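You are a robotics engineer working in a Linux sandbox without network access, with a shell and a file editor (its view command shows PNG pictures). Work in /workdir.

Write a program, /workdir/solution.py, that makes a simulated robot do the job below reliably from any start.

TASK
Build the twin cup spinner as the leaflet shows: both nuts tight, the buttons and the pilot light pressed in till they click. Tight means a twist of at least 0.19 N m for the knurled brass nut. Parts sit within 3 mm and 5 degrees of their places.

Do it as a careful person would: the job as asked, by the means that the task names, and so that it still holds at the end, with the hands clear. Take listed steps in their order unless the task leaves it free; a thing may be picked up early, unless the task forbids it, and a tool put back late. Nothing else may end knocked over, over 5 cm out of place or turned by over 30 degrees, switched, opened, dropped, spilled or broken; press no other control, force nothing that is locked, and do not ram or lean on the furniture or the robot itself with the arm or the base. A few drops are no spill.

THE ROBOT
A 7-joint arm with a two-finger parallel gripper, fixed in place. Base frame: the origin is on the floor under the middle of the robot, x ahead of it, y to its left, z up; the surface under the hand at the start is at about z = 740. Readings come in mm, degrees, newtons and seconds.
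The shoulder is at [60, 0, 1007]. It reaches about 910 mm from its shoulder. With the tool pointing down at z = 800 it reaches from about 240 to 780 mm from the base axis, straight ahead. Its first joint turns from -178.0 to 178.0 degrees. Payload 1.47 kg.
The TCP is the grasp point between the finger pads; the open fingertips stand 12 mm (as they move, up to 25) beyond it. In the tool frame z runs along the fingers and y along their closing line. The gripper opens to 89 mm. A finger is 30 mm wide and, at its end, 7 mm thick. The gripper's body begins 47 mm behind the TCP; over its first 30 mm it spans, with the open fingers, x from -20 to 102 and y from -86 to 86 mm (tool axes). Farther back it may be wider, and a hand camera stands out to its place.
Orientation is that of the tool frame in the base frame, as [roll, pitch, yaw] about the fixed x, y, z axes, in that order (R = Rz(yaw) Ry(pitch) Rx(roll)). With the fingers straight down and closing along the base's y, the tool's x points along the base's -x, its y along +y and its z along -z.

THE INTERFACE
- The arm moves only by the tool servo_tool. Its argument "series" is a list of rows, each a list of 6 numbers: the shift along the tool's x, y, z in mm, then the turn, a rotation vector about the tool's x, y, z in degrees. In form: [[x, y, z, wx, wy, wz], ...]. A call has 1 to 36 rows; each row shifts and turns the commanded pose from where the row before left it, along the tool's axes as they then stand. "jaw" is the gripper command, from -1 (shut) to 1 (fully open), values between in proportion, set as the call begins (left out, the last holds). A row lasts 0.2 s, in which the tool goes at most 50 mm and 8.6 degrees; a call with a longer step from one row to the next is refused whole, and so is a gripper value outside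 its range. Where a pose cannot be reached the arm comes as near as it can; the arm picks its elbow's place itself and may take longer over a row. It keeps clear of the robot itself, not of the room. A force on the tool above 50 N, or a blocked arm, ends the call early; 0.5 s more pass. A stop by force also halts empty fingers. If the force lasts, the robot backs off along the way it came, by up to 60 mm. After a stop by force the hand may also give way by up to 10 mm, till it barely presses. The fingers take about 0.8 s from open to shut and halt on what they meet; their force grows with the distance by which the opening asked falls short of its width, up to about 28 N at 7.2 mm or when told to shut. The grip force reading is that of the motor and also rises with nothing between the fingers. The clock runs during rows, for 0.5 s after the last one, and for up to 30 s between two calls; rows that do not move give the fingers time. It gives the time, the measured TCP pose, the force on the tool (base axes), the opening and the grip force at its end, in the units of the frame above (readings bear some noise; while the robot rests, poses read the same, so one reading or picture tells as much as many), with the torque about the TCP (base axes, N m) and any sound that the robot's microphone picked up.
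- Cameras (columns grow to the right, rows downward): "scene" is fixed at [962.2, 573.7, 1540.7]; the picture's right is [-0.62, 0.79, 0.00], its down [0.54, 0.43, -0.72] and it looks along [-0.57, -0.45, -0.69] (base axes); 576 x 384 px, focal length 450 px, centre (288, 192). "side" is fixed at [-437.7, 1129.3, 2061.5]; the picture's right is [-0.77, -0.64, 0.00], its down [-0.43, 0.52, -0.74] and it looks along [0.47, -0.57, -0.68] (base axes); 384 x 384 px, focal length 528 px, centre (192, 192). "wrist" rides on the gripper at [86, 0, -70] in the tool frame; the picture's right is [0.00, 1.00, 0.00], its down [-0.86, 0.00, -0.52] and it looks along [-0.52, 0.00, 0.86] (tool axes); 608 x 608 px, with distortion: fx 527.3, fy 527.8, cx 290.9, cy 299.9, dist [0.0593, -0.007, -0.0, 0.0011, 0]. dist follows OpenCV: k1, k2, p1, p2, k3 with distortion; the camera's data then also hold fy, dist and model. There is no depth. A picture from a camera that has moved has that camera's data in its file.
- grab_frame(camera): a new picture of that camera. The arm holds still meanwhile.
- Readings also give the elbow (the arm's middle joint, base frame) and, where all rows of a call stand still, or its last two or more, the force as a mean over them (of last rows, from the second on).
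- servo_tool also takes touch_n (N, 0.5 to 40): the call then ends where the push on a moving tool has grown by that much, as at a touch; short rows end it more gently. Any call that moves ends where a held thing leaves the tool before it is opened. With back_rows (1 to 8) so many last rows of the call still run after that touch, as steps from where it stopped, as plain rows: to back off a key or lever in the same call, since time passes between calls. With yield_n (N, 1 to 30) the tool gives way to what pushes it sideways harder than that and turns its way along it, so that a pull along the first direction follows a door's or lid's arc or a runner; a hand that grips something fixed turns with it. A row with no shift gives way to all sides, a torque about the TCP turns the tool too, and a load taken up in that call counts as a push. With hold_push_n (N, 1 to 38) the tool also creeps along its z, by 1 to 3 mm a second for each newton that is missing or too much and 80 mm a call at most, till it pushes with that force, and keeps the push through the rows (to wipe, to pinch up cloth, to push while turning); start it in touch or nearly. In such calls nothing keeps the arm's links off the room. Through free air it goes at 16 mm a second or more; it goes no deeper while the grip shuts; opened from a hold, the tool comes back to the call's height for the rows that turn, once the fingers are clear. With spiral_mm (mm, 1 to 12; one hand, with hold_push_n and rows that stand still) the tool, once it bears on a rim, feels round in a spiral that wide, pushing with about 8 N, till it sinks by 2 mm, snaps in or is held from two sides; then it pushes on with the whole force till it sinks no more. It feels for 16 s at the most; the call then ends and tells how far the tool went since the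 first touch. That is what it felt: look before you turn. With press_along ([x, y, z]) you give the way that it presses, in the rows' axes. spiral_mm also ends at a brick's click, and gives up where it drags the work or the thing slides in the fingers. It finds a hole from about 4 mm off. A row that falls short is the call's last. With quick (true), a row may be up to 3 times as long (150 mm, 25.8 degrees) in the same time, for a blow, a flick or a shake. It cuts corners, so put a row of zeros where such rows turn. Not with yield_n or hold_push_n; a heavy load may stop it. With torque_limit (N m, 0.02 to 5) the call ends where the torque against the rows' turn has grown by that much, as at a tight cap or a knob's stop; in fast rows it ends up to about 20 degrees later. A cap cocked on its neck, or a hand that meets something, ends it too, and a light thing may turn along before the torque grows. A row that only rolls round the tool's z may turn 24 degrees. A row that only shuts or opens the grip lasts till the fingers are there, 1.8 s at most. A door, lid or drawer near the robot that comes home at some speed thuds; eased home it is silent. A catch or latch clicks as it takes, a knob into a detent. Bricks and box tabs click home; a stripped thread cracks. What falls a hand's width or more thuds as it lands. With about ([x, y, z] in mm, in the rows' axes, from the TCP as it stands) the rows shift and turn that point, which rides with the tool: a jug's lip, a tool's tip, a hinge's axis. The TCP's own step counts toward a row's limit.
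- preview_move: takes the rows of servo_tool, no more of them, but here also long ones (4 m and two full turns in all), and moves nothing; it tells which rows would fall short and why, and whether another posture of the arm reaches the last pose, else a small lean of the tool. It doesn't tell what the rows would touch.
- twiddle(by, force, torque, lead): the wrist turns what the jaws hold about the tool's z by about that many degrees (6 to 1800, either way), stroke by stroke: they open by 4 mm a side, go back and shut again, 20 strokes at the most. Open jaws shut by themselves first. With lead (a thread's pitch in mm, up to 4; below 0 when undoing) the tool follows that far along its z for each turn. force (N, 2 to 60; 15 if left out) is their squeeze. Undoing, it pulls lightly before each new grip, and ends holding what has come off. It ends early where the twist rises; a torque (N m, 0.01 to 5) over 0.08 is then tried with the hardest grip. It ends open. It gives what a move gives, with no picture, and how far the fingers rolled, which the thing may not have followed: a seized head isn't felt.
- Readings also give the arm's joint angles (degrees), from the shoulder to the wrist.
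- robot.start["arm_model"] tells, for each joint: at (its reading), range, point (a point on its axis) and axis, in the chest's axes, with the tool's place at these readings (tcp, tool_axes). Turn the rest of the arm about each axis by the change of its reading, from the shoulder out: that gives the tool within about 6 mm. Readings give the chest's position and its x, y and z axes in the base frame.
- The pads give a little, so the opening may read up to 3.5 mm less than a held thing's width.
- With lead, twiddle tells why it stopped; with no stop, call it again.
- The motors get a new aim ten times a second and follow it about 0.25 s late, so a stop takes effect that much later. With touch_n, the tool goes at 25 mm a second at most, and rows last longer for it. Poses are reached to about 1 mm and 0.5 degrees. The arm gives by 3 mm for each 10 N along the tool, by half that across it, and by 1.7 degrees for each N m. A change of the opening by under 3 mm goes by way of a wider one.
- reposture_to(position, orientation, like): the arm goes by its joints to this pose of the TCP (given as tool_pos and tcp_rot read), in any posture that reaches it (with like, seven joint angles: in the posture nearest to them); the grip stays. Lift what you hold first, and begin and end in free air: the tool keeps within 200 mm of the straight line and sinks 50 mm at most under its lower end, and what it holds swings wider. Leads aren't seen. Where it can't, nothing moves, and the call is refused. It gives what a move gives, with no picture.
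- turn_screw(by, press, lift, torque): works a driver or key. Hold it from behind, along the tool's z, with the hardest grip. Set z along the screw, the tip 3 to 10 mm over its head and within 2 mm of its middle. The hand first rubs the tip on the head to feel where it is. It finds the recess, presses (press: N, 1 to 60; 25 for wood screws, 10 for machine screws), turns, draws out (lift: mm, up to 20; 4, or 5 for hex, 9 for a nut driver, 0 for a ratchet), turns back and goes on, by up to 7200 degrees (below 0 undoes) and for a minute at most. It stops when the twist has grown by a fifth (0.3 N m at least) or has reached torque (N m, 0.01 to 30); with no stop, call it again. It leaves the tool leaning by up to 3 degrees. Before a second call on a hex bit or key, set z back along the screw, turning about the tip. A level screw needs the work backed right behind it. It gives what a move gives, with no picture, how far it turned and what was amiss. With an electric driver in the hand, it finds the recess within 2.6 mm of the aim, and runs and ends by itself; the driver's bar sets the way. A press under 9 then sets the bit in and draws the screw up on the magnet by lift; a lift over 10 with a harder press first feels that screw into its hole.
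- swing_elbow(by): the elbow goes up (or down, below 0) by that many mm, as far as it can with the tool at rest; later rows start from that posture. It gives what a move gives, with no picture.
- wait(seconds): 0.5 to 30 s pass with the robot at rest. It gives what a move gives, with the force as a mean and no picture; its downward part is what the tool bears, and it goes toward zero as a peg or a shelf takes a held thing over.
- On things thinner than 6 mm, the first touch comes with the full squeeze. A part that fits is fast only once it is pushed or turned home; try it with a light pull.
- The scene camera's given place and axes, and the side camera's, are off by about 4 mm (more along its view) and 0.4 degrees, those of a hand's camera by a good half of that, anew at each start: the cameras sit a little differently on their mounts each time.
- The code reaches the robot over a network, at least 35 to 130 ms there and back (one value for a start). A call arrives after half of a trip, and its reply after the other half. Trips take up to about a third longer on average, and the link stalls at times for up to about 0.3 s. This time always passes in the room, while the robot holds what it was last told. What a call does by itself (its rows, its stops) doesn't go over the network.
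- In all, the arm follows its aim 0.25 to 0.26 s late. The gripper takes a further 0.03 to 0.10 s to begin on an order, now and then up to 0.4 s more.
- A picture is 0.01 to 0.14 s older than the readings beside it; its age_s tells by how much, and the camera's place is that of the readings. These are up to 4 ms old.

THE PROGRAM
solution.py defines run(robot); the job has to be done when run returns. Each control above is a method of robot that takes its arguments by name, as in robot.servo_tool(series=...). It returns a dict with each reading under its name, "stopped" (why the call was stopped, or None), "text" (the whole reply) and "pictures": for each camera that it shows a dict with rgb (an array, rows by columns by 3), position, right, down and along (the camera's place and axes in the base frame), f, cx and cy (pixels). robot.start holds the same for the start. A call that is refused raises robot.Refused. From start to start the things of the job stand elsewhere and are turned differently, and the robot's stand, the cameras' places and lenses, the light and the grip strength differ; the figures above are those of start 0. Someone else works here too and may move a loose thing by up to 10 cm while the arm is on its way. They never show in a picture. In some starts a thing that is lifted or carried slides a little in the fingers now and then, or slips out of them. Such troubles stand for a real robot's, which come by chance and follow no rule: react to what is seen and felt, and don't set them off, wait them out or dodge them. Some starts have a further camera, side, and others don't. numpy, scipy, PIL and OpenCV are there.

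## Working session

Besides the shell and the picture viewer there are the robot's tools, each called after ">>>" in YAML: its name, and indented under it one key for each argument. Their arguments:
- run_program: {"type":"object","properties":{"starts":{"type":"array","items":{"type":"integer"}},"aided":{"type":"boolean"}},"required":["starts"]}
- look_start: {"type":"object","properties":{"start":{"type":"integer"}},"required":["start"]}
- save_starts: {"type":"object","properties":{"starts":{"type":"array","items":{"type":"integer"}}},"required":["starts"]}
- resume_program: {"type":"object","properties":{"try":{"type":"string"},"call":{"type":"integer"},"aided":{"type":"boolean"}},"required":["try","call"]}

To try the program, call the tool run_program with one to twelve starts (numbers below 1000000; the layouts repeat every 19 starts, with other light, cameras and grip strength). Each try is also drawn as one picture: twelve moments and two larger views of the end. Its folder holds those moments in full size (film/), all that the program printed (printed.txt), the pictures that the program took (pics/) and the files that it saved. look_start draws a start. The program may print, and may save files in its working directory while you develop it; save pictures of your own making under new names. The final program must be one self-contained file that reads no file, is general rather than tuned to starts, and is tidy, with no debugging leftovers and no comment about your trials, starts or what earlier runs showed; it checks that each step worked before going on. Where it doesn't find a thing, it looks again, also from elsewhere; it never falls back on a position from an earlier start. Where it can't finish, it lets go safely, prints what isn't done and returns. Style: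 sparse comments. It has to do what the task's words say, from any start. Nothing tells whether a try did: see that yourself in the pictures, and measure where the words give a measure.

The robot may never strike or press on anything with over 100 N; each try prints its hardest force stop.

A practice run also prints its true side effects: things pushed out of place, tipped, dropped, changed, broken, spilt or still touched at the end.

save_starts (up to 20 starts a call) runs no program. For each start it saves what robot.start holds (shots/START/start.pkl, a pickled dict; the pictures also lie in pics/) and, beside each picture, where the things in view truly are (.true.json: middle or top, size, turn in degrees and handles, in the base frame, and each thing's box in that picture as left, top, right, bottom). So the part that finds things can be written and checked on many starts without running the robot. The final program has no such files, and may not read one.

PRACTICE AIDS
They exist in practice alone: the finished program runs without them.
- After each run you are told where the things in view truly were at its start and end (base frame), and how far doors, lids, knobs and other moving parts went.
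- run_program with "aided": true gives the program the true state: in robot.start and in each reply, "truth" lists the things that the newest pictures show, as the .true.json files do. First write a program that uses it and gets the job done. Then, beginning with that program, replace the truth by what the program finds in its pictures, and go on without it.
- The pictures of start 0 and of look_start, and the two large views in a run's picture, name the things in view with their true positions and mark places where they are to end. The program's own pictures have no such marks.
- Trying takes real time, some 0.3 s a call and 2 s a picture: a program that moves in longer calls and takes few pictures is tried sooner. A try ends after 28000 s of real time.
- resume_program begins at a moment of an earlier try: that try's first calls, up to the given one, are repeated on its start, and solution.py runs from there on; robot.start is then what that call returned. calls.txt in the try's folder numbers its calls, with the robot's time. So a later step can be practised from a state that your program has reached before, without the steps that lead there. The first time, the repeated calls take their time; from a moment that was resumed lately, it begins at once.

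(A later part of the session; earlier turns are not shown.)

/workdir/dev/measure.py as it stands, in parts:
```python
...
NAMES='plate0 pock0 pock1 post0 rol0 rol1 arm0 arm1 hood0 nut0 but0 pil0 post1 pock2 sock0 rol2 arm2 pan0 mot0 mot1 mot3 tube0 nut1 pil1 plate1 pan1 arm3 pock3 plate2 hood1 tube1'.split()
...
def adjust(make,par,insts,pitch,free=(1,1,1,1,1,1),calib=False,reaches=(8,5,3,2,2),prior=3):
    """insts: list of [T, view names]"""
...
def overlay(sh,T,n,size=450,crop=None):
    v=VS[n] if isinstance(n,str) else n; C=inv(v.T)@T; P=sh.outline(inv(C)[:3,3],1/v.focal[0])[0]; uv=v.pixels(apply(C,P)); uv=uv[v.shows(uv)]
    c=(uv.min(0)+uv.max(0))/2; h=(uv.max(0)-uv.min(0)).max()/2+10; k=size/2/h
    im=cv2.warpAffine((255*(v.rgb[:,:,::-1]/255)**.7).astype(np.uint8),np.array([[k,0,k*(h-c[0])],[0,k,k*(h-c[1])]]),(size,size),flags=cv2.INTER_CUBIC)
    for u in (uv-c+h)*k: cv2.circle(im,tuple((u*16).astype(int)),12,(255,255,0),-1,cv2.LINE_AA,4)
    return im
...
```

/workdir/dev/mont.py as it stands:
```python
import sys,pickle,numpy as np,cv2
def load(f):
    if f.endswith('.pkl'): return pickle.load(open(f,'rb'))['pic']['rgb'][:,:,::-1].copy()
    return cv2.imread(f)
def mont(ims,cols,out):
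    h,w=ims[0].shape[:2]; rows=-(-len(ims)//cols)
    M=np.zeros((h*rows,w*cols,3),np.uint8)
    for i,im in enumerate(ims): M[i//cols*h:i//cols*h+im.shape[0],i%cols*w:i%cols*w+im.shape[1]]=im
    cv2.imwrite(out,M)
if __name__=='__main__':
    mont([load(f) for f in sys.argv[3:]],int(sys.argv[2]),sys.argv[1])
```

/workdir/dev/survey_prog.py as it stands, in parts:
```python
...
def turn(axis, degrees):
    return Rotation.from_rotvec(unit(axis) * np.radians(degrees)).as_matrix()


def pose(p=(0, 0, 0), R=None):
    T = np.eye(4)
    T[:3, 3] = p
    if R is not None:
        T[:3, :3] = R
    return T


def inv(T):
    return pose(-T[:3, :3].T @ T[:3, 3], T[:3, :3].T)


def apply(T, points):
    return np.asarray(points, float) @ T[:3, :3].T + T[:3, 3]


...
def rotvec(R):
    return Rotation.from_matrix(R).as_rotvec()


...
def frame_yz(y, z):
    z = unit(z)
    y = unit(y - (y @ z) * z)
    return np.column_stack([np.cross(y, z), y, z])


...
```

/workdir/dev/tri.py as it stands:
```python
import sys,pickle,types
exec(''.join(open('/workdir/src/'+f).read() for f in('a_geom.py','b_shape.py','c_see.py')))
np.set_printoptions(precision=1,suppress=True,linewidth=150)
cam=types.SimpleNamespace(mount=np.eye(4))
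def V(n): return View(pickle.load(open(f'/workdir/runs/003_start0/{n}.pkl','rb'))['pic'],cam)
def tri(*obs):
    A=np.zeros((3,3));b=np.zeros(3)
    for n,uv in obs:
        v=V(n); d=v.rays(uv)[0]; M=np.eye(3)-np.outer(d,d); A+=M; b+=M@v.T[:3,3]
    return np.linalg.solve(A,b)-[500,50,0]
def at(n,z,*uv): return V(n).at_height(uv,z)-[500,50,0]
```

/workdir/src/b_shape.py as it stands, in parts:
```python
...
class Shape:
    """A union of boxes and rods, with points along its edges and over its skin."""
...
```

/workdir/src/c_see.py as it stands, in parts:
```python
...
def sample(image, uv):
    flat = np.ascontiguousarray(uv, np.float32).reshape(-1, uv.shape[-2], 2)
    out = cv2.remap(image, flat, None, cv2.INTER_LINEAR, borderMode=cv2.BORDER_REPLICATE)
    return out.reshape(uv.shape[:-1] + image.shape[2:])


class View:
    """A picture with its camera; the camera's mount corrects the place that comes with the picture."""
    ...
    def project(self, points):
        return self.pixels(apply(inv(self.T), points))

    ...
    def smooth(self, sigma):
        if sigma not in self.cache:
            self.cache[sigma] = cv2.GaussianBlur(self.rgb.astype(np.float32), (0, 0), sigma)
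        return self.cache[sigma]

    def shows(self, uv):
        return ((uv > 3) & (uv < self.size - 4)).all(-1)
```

View /workdir/pics/m1.png

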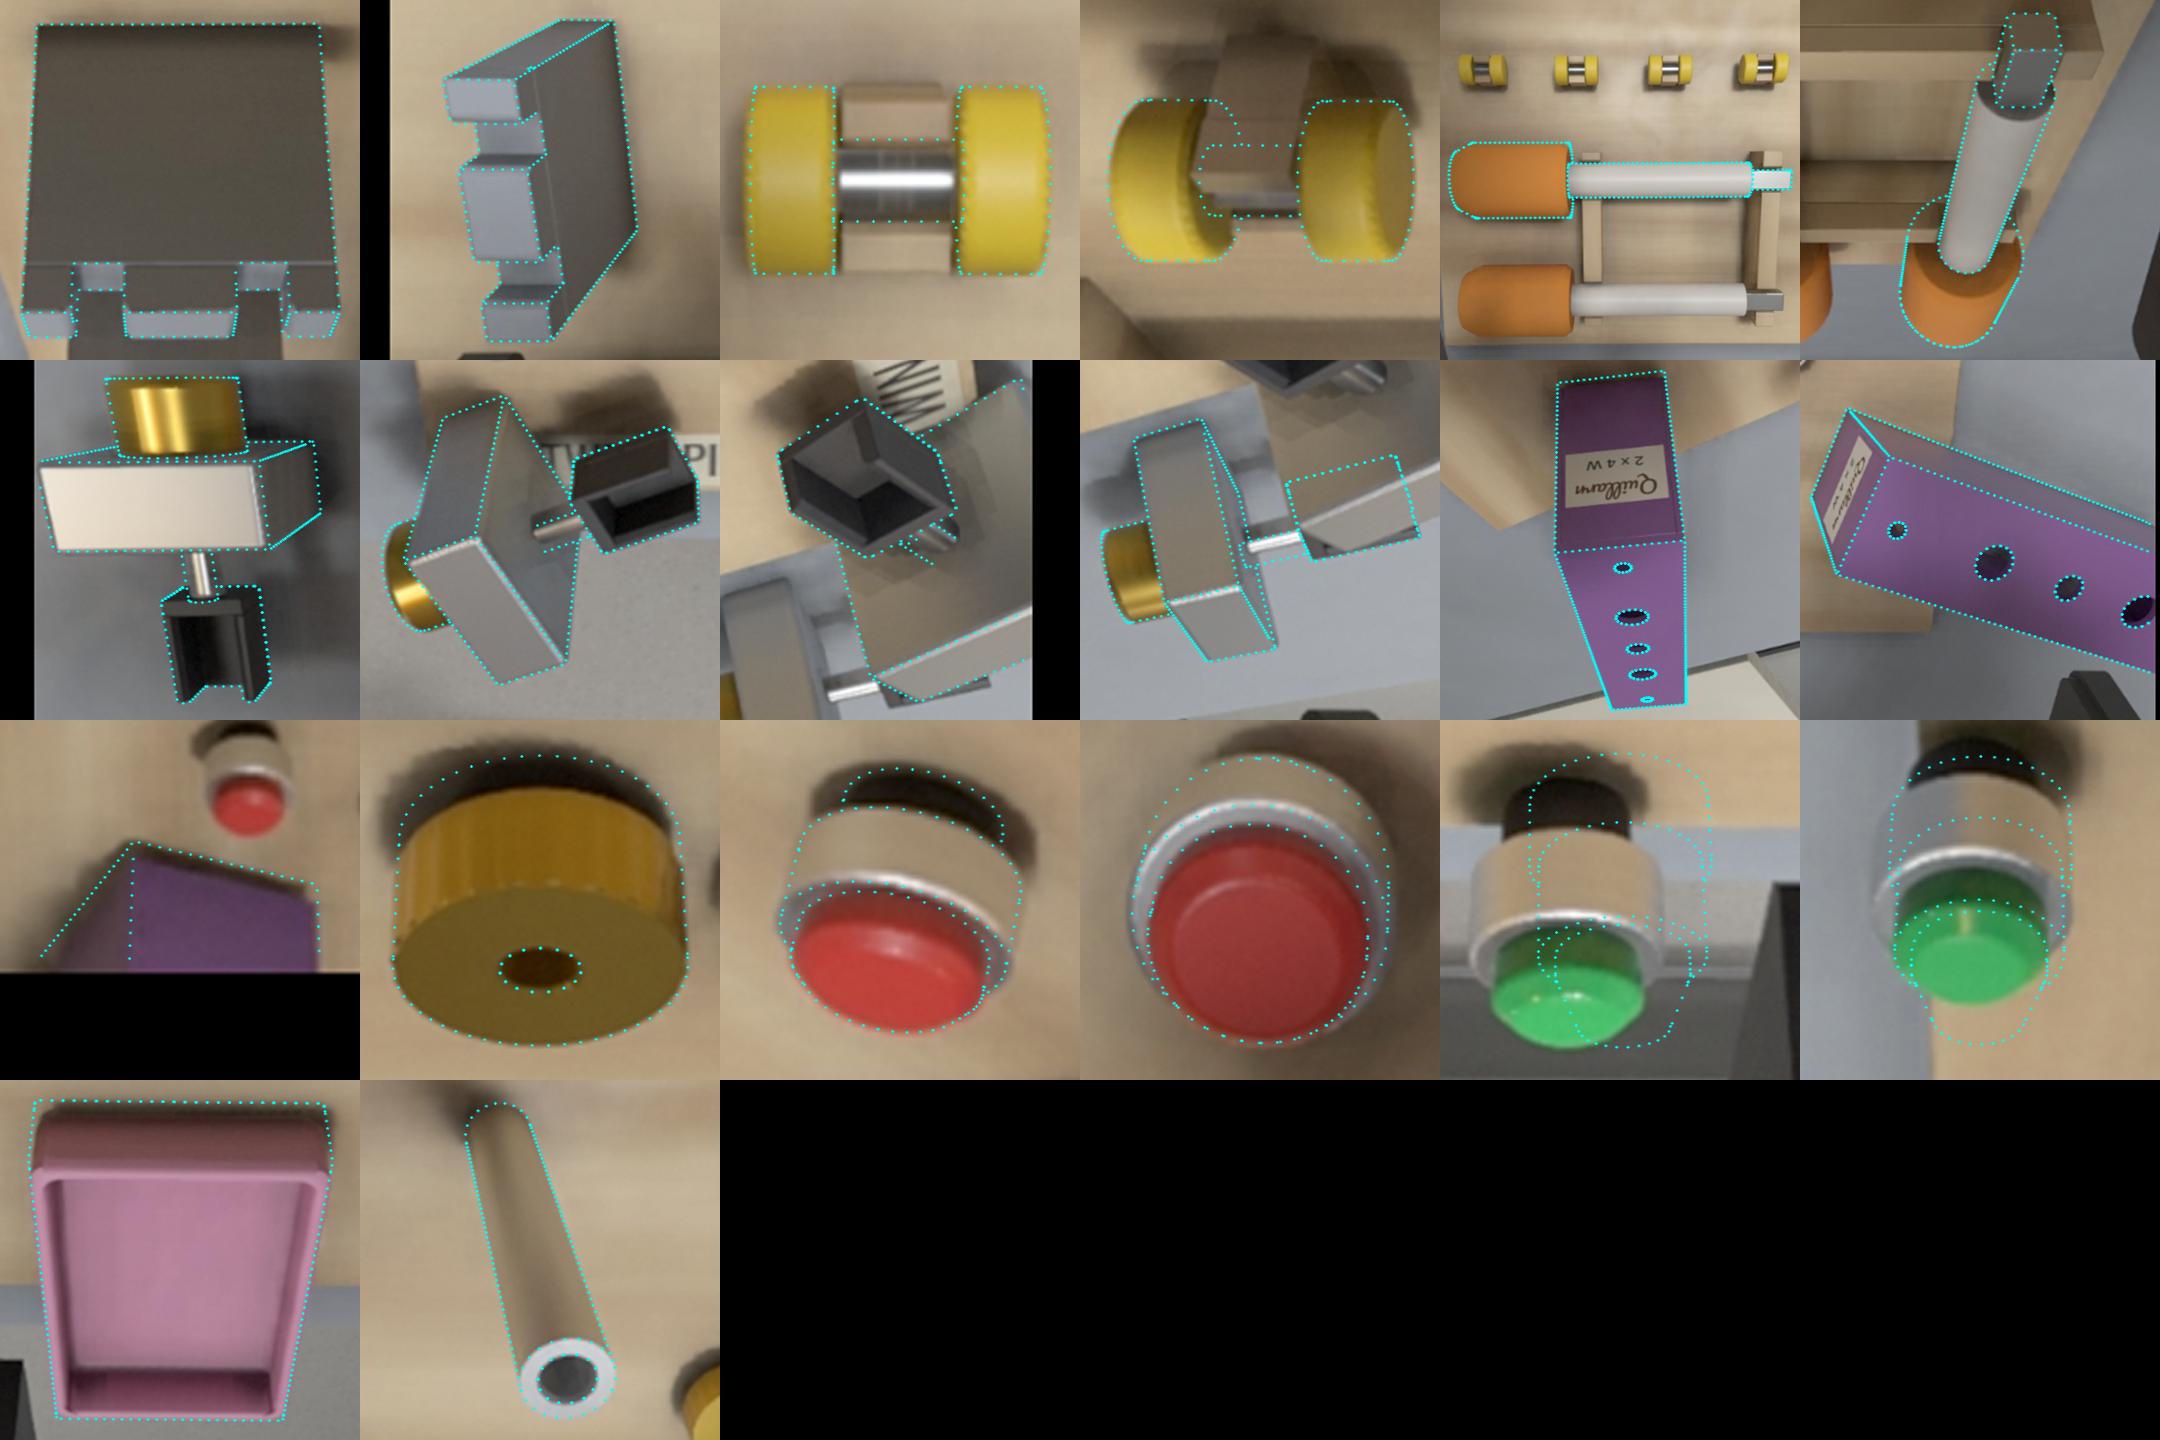

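```bash
cd /workdir
python3 - <<'E'
exec(open('dev/measure.py').read())
ims=[]
def run(name,make,par,I,pitch,free,show,**k):
    print(name); sh=adjust(make,par,I,pitch,free=np.array(free),**k)
    for i,n in show: ims.append(overlay(sh,I[i][0],n,300))
def but(r0,z1,r1,z2,r2,z3,r3,z4): return [rod(r0,(-11,z1),'black'),rod(r1,(z1,z2),'steel'),rod(r2,(z2,z3),'red'),rod((r2,r3),(z3,z4),'red')]
run('pil',but,dict(r0=5.6,z1=-3.5,r1=8,z2=5.3,r2=6,z3=10,r3=4,z4=12),[[pose([294.2,254.5,762.6]),'pil0 pil1 nut1 plate1 mot1']],1.2,[1,1,0,0,0,0],[(0,'pil1')],reaches=(8,5,3,2,2))
def nut(r,l,h,b): return [rod(r,(l,h),'brass'),rod(b,(h-.01,h+.05),'hole')]
run('nut',nut,dict(r=12.5,l=-3,h=7,b=3.5),[[pose([646.1,306.7,746.6]),'nut0 hood0 but0 pock3 plate2'],[pose([340.9,310.7,758.6]),'nut1 pil1 mot1 tube0']],1.5,[1,1,0,0,0,0],[(1,'nut1')],reaches=(4,3,2))
def motor(x0,x1,cx,cr,cz,sz,u0,u1,uw,uz0,uz1,ut,b,h,sr):
    return [box((x0,x1),(-b,b),(-26,h),'steel'),rod(cr,(cx,x0),'brass',(0,0,cz),X),rod(sr,(x1,u0),'steel',(0,0,sz),X),
      box((u0,u0+4),(-uw,uw),(uz0,uz1),'black'),box((u0,u1),(-uw,uw),(uz0,uz0+3),'black')]+[box((u0,u1),(k*uw,k*(uw-ut)),(uz0,uz1),'black') for k in(-1,1)]
run('motor',motor,dict(x0=-24,x1=-4,cx=-38,cr=13.5,cz=2,sz=2,u0=11,u1=38,uw=9.5,uz0=-7,uz1=8,ut=3,b=23,h=26,sr=3.3),[[pose([337,518.5,765.6],turn(Z,-179)),'mot0 mot1 mot3 tube0 tube1 pock3'],[pose([304,435.5,777.6],turn(Z,-66)),'mot0 mot1 mot3 tube0 tube1']],2,[1,1,0,0,0,1],[(0,'mot0')],reaches=(4,3,2,2))
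def ring(r,b,h): return [rod(r,(0,h),'wood'),rod(b,(h-.01,h+.05),'hole')]
for y,r in((110,10.5),(170,13),(230,13)): run('ring',ring,dict(r=r,b=r-4,h=7),[[pose([334,y+50,751.6]),'pil0 pil1 nut1 plate1 post0 pock0 tube0 plate0']],1.5,[1,1,0,0,0,0],[],reaches=(8,5,3,2))
def board(x0,x1,y0,y1): return [box((x0,x1),(y0,y1),(751.9,752),'wood')]
run('board',board,dict(x0=-200,x1=135,y0=-415,y1=423),[[pose([489.1,50.6,-.4]),'arm0 hood0 mot1 mot3 nut0 pan0 post0 tube0 plate1']],6,[0]*6,[],reaches=(8,5,3,2))
for s,i,c in[(1,4,(295,494)),(8,4,(410,145)),(2,4,(415,92))]:
    im=pickle.load(open(f'runs/006_start{s}/survey.pkl','rb'))['views'][i]['pic']['rgb'][:,:,::-1]; h=30 if s!=2 else 60
    ims.append(cv2.resize(im[c[1]-h:c[1]+h,c[0]-h:c[0]+h],(300,300),interpolation=cv2.INTER_CUBIC))
mont(ims,6,'pics/m1.png')
print('rack',[tri(('arm2',a),('arm3',b))+[10.9,-.6,.4] for a,b in[((128,273),(246,350)),((134,298),(285,350))]],tri(('arm1',(238,284)),('arm0',(246,205)))+[10.9,-.6,.4])
print('cradle',tri(('rol0',(289,262)),('rol1',(282,292)))+[10.9,-.6,.4])
np.set_printoptions(precision=2)
cam0=types.SimpleNamespace(mount=np.eye(4))
for s in range(10):
    d=pickle.load(open(f'runs/006_start{s}/survey.pkl','rb')); W=d['W']@pose([-10,0,0]); vs=[View(v['pic'],cam0) for v in d['views']]
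    T={t['name']:np.array(t['centre']) for t in d['truth']}
    g=lambda xs,ys,z:apply(W,[[x,y,z] for x in xs for y in ys])
    P=dict(wood=g([-120,-110],range(-380,400,20),752),table=g([-100,0,100],[-470,520,560],740),plate=g([-60,0,60],[20,50,80],758),orange=g([10,20,95],[-340,-360],804),yellow=g([-55],[-185,-205,-245],774),pink=[T['drip pan']],purple=[T['motor hood']+[15,0,49]],brass=[T['knurled brass nut']+[8,0,7]])
    o=f'{s} '
    for k,p in P.items():
        c=[]
        for v in vs:
            uv=v.project(p); ok=v.shows(uv)&((uv[:,1]<370)|(abs(uv[:,0]-295)<170))
            if ok.any(): c.append(sample(v.smooth(1),uv[ok]))
        if not c: continue
        c=np.vstack(c)+4; ab=np.median(np.log(c[:,:2]/c[:,1:]),0)
        if k=='wood': w=ab-[.25,.4]; o+=f'wood{ab} '
        else: o+=f'{k[:3]}{ab-w}'
        o+=f'{np.median(c.max(1)):.0f} '
    print(o)
E
```

```text
pil
med 0.39 524 {'r0': 5.3, 'z1': -3.1, 'r1': 8.5, 'z2': 5.5, 'r2': 6.4, 'z3': 9.1, 'r3': 4.3, 'z4': 11.2}
   [293.9 255.5 762.6] [0. 0. 0.]
nut
med 0.36 871 {'r': 12.6, 'l': -2.9, 'h': 6.7, 'b': 3.5}
   [646.1 306.7 746.6] [0. 0. 0.]
   [340.9 310.6 758.6] [0. 0. 0.]
motor
med 0.45 2304 {'x0': -24.1, 'x1': -3.8, 'cx': -37.9, 'cr': 13.7, 'cz': 4.0, 'sz': 1.9, 'u0': 11.5, 'u1': 37.3, 'uw': 9.4, 'uz0': -7.1, 'uz1': 8.0, 'ut': 2.6, 'b': 22.9, 'h': 25.0, 'sr': 3.8}
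   [336.4 518.5 765.6] [   0.     0.  -178.9]
   [303.9 435.  777.6] [  0.    0.  -66.2]
ring
med 0.4 485 {'r': 11.0, 'b': 6.6, 'h': 8.3}
   [334.  160.5 751.6] [0. 0. 0.]
ring
med 0.3 537 {'r': 13.0, 'b': 8.5, 'h': 8.3}
   [334.  220.5 751.6] [0. 0. 0.]
ring
med 0.41 509 {'r': 13.0, 'b': 8.5, 'h': 8.2}
   [334.  280.6 751.6] [0. 0. 0.]
board
med 0.66 804 {'x0': -199.9, 'x1': 139.9, 'y0': -421.1, 'y1': 420.9}
   [489.1  50.6  -0.4] [0. 0. 0.]
rack [array([  -2.9, -184.7,  783.6]), array([  -3. , -196.8,  784.9])] [  -1.5 -311.1  785.2]
cradle [ -63.4 -199.5  769.4]
0 wood[0.14 0.23] 157 tab[0.08 0.12]123 pla[0.31 0.59]207 ora[0.68 1.12]204 yel[0.27 1.04]216 pin[ 0.55 -0.04]159 pur[ 0.48 -0.29]127 bra[0.39 1.37]96 
1 wood[0.19 0.26] 138 tab[0.06 0.13]114 pla[0.31 0.59]176 ora[0.71 1.22]115 yel[0.26 1.13]171 pin[ 0.62 -0.07]132 pur[ 0.42 -0.27]100 bra[0.31 0.69]58 
2 wood[0.15 0.25] 161 tab[0.08 0.13]127 pla[0.32 0.6 ]174 ora[0.7  1.15]128 yel[0.27 0.93]164 pin[ 0.62 -0.07]148 pur[ 0.42 -0.26]125 bra[0.3  1.12]219 
3 wood[0.18 0.28] 143 tab[0.08 0.12]110 pla[0.31 0.6 ]167 ora[0.69 1.15]183 yel[0.27 1.21]180 pin[ 0.6  -0.08]163 pur[ 0.48 -0.3 ]82 bra[0.35 1.24]83 
4 wood[0.17 0.26] 155 tab[0.07 0.13]115 pla[0.32 0.59]170 ora[0.68 1.13]187 yel[0.27 1.28]194 pin[ 0.6  -0.04]99 pur[ 0.5  -0.32]93 bra[0.4  1.26]174 
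5 wood[0.16 0.24] 196 tab[0.07 0.14]175 pla[0.3  0.58]244 ora[0.61 1.12]258 yel[0.23 1.08]258 pin[ 0.53 -0.02]182 pur[ 0.43 -0.26]143 bra[0.38 1.25]176 
6 wood[0.15 0.24] 153 tab[0.07 0.13]128 pla[0.32 0.59]174 ora[0.68 1.13]195 yel[0.27 1.04]189 pin[ 0.57 -0.04]108 pur[ 0.46 -0.29]96 bra[0.42 1.53]72 
7 wood[0.14 0.22] 147 tab[0.07 0.14]120 pla[0.31 0.6 ]173 ora[0.7  1.14]145 yel[0.27 1.36]188 pin[ 0.52 -0.03]160 pur[ 0.44 -0.28]102 bra[0.38 1.26]131 
8 wood[0.19 0.24] 139 tab[0.07 0.13]123 pla[0.3 0.6]189 ora[0.68 1.17]175 yel[0.27 1.06]188 pin[ 0.59 -0.06]153 pur[ 0.46 -0.28]92 bra[0.36 1.21]145 
9 wood[0.16 0.23] 157 tab[0.07 0.14]128 pla[0.31 0.6 ]178 ora[0.69 1.14]192 yel[0.28 1.48]201 pin[ 0.51 -0.03]196 pur[ 0.49 -0.3 ]101 bra[0.39 1.34]236 
```

View /workdir/pics/m1.png

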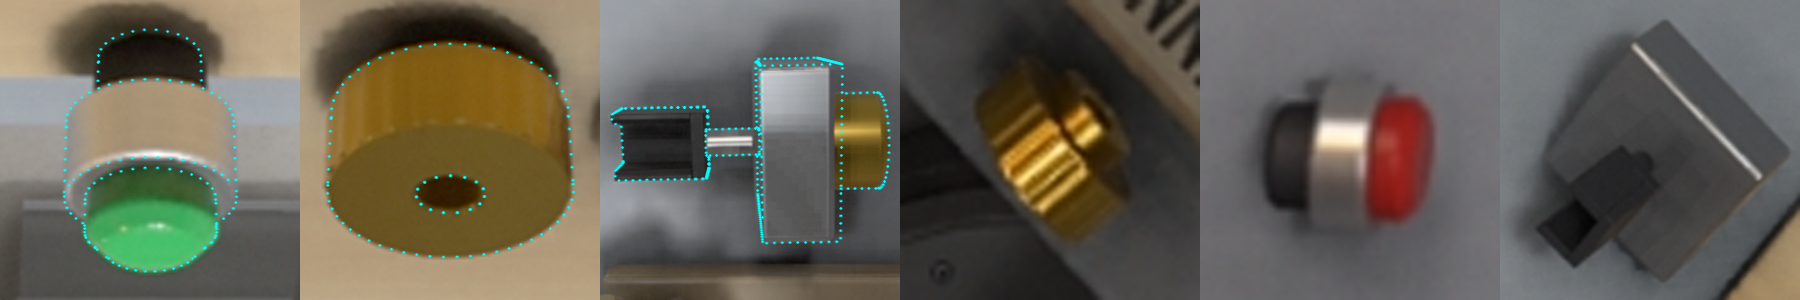

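```bash
cd /workdir; python3 - <<'E'
exec(open('dev/measure.py').read())
def tip(w): return np.sqrt(55**2-(w/2-8.9)**2)-29.9
def fingers(w):
    t,h=tip(w),w/2
    return [box((-a,a),(s*(h+y0),s*(h+y1)),(t-z0,t-z1),'grey') for s in(-1,1) for a,y0,y1,z0,z1 in[(15,0,2,1,38),(16,2,6.5,0,30),(9,6,13,19,40),(16,3,22,37,52),(16,8,34,52,72)]]
ims=[]
for n,w in(('jaw0',44),('jaw-0.5',22),('jaw-1',0.1)):
    d=pickle.load(open(f'runs/004_start0/{n}.pkl','rb')); v=View(d['pic'],cam); T=pose(d['p'],d['R'])
    v.rgb=np.clip(v.rgb*2.5,0,255)
    ims.append(overlay(Shape(fingers(w),1.5),T,v,600))
print((inv(T)@v.given).round(4).tolist())
mont(ims,3,'pics/m1.png')
E
```

```text
[[0.0014, -0.8557, -0.5174, 84.9782], [1.0, 0.001, 0.0011, -0.7781], [-0.0004, -0.5174, 0.8557, -69.8499], [0.0, 0.0, 0.0, 1.0]]
```

View /workdir/pics/m1.png

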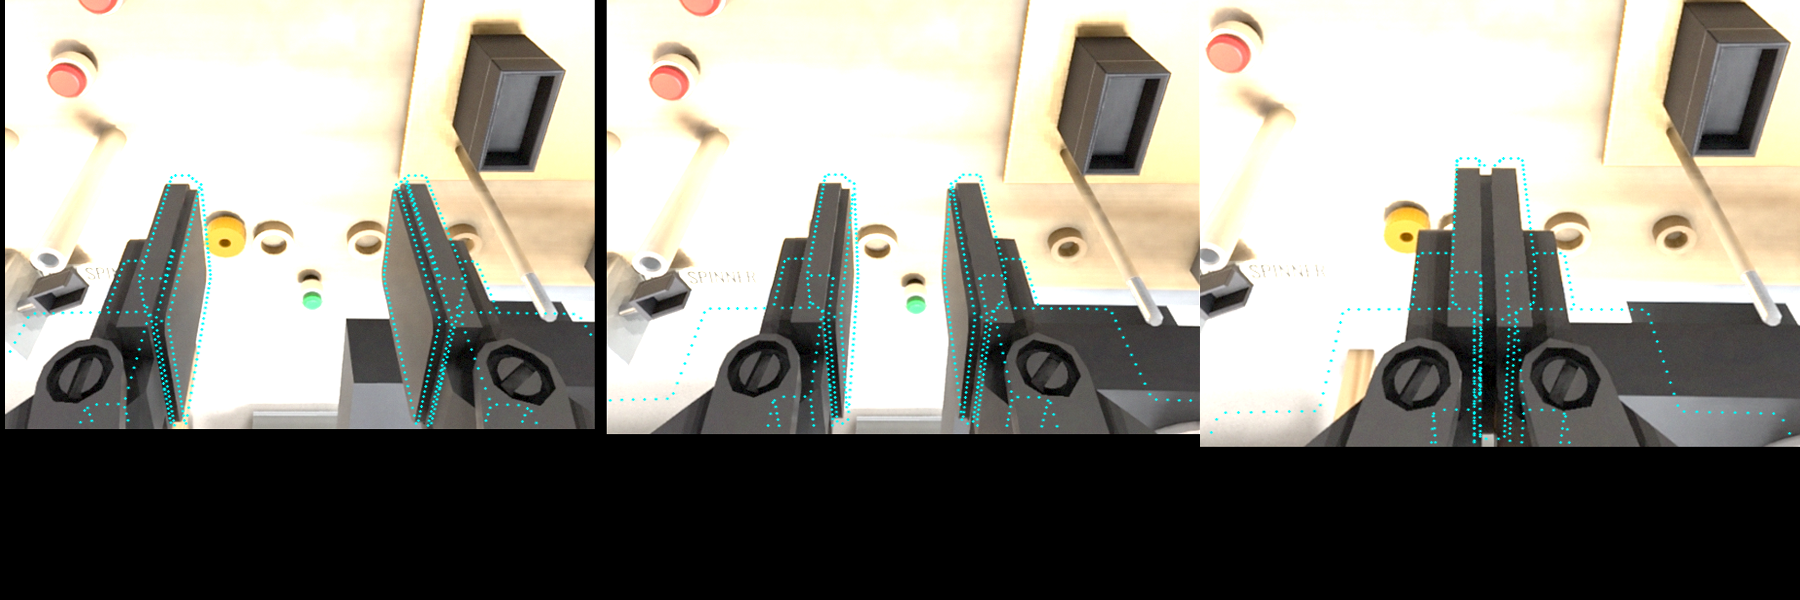

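```bash
cd /workdir; python3 - <<'E'
exec(open('dev/measure.py').read())
np.set_printoptions(precision=2)
def an(ds):
    A=[];b=[];r=[]
    R0=frame_yz(np.array([-0.8557,0,-0.5174]),[-0.5174,0,0.8557])
    for d in ds:
        G=View(d['pic'],cam).given; A.append(np.hstack([d['R'],np.eye(3)])); b.append(G[:3,3]-d['p']); r.append(np.degrees(rotvec(G[:3,:3]@(d['R']@R0).T)))
    A=np.vstack(A)
    o=''
    for y in(np.concatenate(b),np.concatenate(r)):
        x=np.linalg.lstsq(A,y,rcond=None)[0]; o+=f'{x} sd {(A@x-y).reshape(-1,3).std(0)} | '
    print(o)
an([pickle.load(open(f'runs/003_start0/{n}.pkl','rb')) for n in NAMES])
for s in range(6):
    st=pickle.load(open(f'shots/{s}/start.pkl','rb'))
    an(pickle.load(open(f'runs/006_start{s}/survey.pkl','rb'))['views']+[dict(pic=st['pictures']['wrist'],p=st['tool_pos'],R=Rotation.from_euler('xyz',st['tcp_rot'],degrees=True).as_matrix())])
E
```

```text
[ 85.7   -0.07 -70.25  -0.84   0.66  -0.24] sd [0.16 0.18 0.17] | [-0.01  0.02 -0.01 -0.04  0.01  0.06] sd [0.03 0.03 0.03] | 
[ 85.53  -0.06 -70.    -0.81   0.66   0.06] sd [0.11 0.12 0.15] | [-0.02  0.02  0.   -0.04  0.    0.09] sd [0.02 0.03 0.03] | 
[ 85.42   0.05 -69.77  -0.03   1.09   0.39] sd [0.07 0.09 0.15] | [-0.02  0.01  0.07  0.   -0.03  0.08] sd [0.02 0.03 0.03] | 
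[ 86.05  -0.08 -71.09   0.43  -0.76  -1.11] sd [0.11 0.14 0.1 ] | [-0.01  0.02 -0.01  0.06  0.01  0.04] sd [0.02 0.02 0.04] | 
[ 86.03  -0.09 -71.1   -0.39   0.8   -1.03] sd [0.16 0.11 0.1 ] | [ 0.01  0.02 -0.01  0.04  0.03  0.  ] sd [0.03 0.02 0.03] | 
[ 85.46   0.09 -69.83   0.6    0.26   0.3 ] sd [0.18 0.08 0.13] | [ 0.02  0.01 -0.04  0.01  0.07 -0.01] sd [0.02 0.02 0.03] | 
[ 85.8   -0.04 -70.56   0.96   0.14  -0.52] sd [0.14 0.07 0.18] | [ 0.03  0.02 -0.09  0.02 -0.02 -0.04] sd [0.02 0.02 0.02] | 
```

```bash
cd /workdir && ls -la . src dev && wc -l src/* dev/*.py
```

```text
.:
total 48
drwxr-xr-x  8 agent agent 4096 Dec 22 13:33 .
drwxr-xr-x 22 root  root  4096 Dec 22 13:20 ..
drwxr-xr-x  2 agent agent 4096 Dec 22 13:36 dev
-rw-r--r--  1 agent agent  844 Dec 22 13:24 layout.py
drwxr-xr-x  2 agent agent 4096 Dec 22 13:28 pics
drwxr-xr-x 16 agent agent 4096 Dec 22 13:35 runs
drwxr-xr-x 21 agent agent 4096 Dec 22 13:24 shots
-rw-r--r--  1 agent agent 6023 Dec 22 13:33 solution.py
drwxr-xr-x  2 agent agent 4096 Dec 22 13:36 src
drwxr-xr-x  3 agent agent 4096 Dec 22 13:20 start0

dev:
total 44
drwxr-xr-x 2 agent agent 4096 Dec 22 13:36 .
drwxr-xr-x 8 agent agent 4096 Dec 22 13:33 ..
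-rw-r--r-- 1 agent agent 1799 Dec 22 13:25 base.py
-rw-r--r-- 1 agent agent 4599 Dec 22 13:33 k.py
-rw-r--r-- 1 agent agent 4008 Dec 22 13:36 measure.py
-rw-r--r-- 1 agent agent  499 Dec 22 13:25 mont.py
-rw-r--r-- 1 agent agent  256 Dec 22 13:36 mount0.npy
-rw-r--r-- 1 agent agent 6023 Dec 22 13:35 survey_prog.py
-rw-r--r-- 1 agent agent  566 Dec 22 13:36 tri.py

src:
total 28
drwxr-xr-x 2 agent agent 4096 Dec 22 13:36 .
drwxr-xr-x 8 agent agent 4096 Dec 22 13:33 ..
-rw-r--r-- 1 agent agent 1647 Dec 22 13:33 a_geom.py
-rw-r--r-- 1 agent agent 7493 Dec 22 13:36 b_shape.py
-rw-r--r-- 1 agent agent 2378 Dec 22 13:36 c_see.py
-rw-r--r-- 1 agent agent 2952 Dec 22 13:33 d_kin.py
   80 src/a_geom.py
  141 src/b_shape.py
   52 src/c_see.py
   56 src/d_kin.py
   42 dev/base.py
  136 dev/k.py
   53 dev/measure.py
   11 dev/mont.py
  160 dev/survey_prog.py
   11 dev/tri.py
  742 total
```

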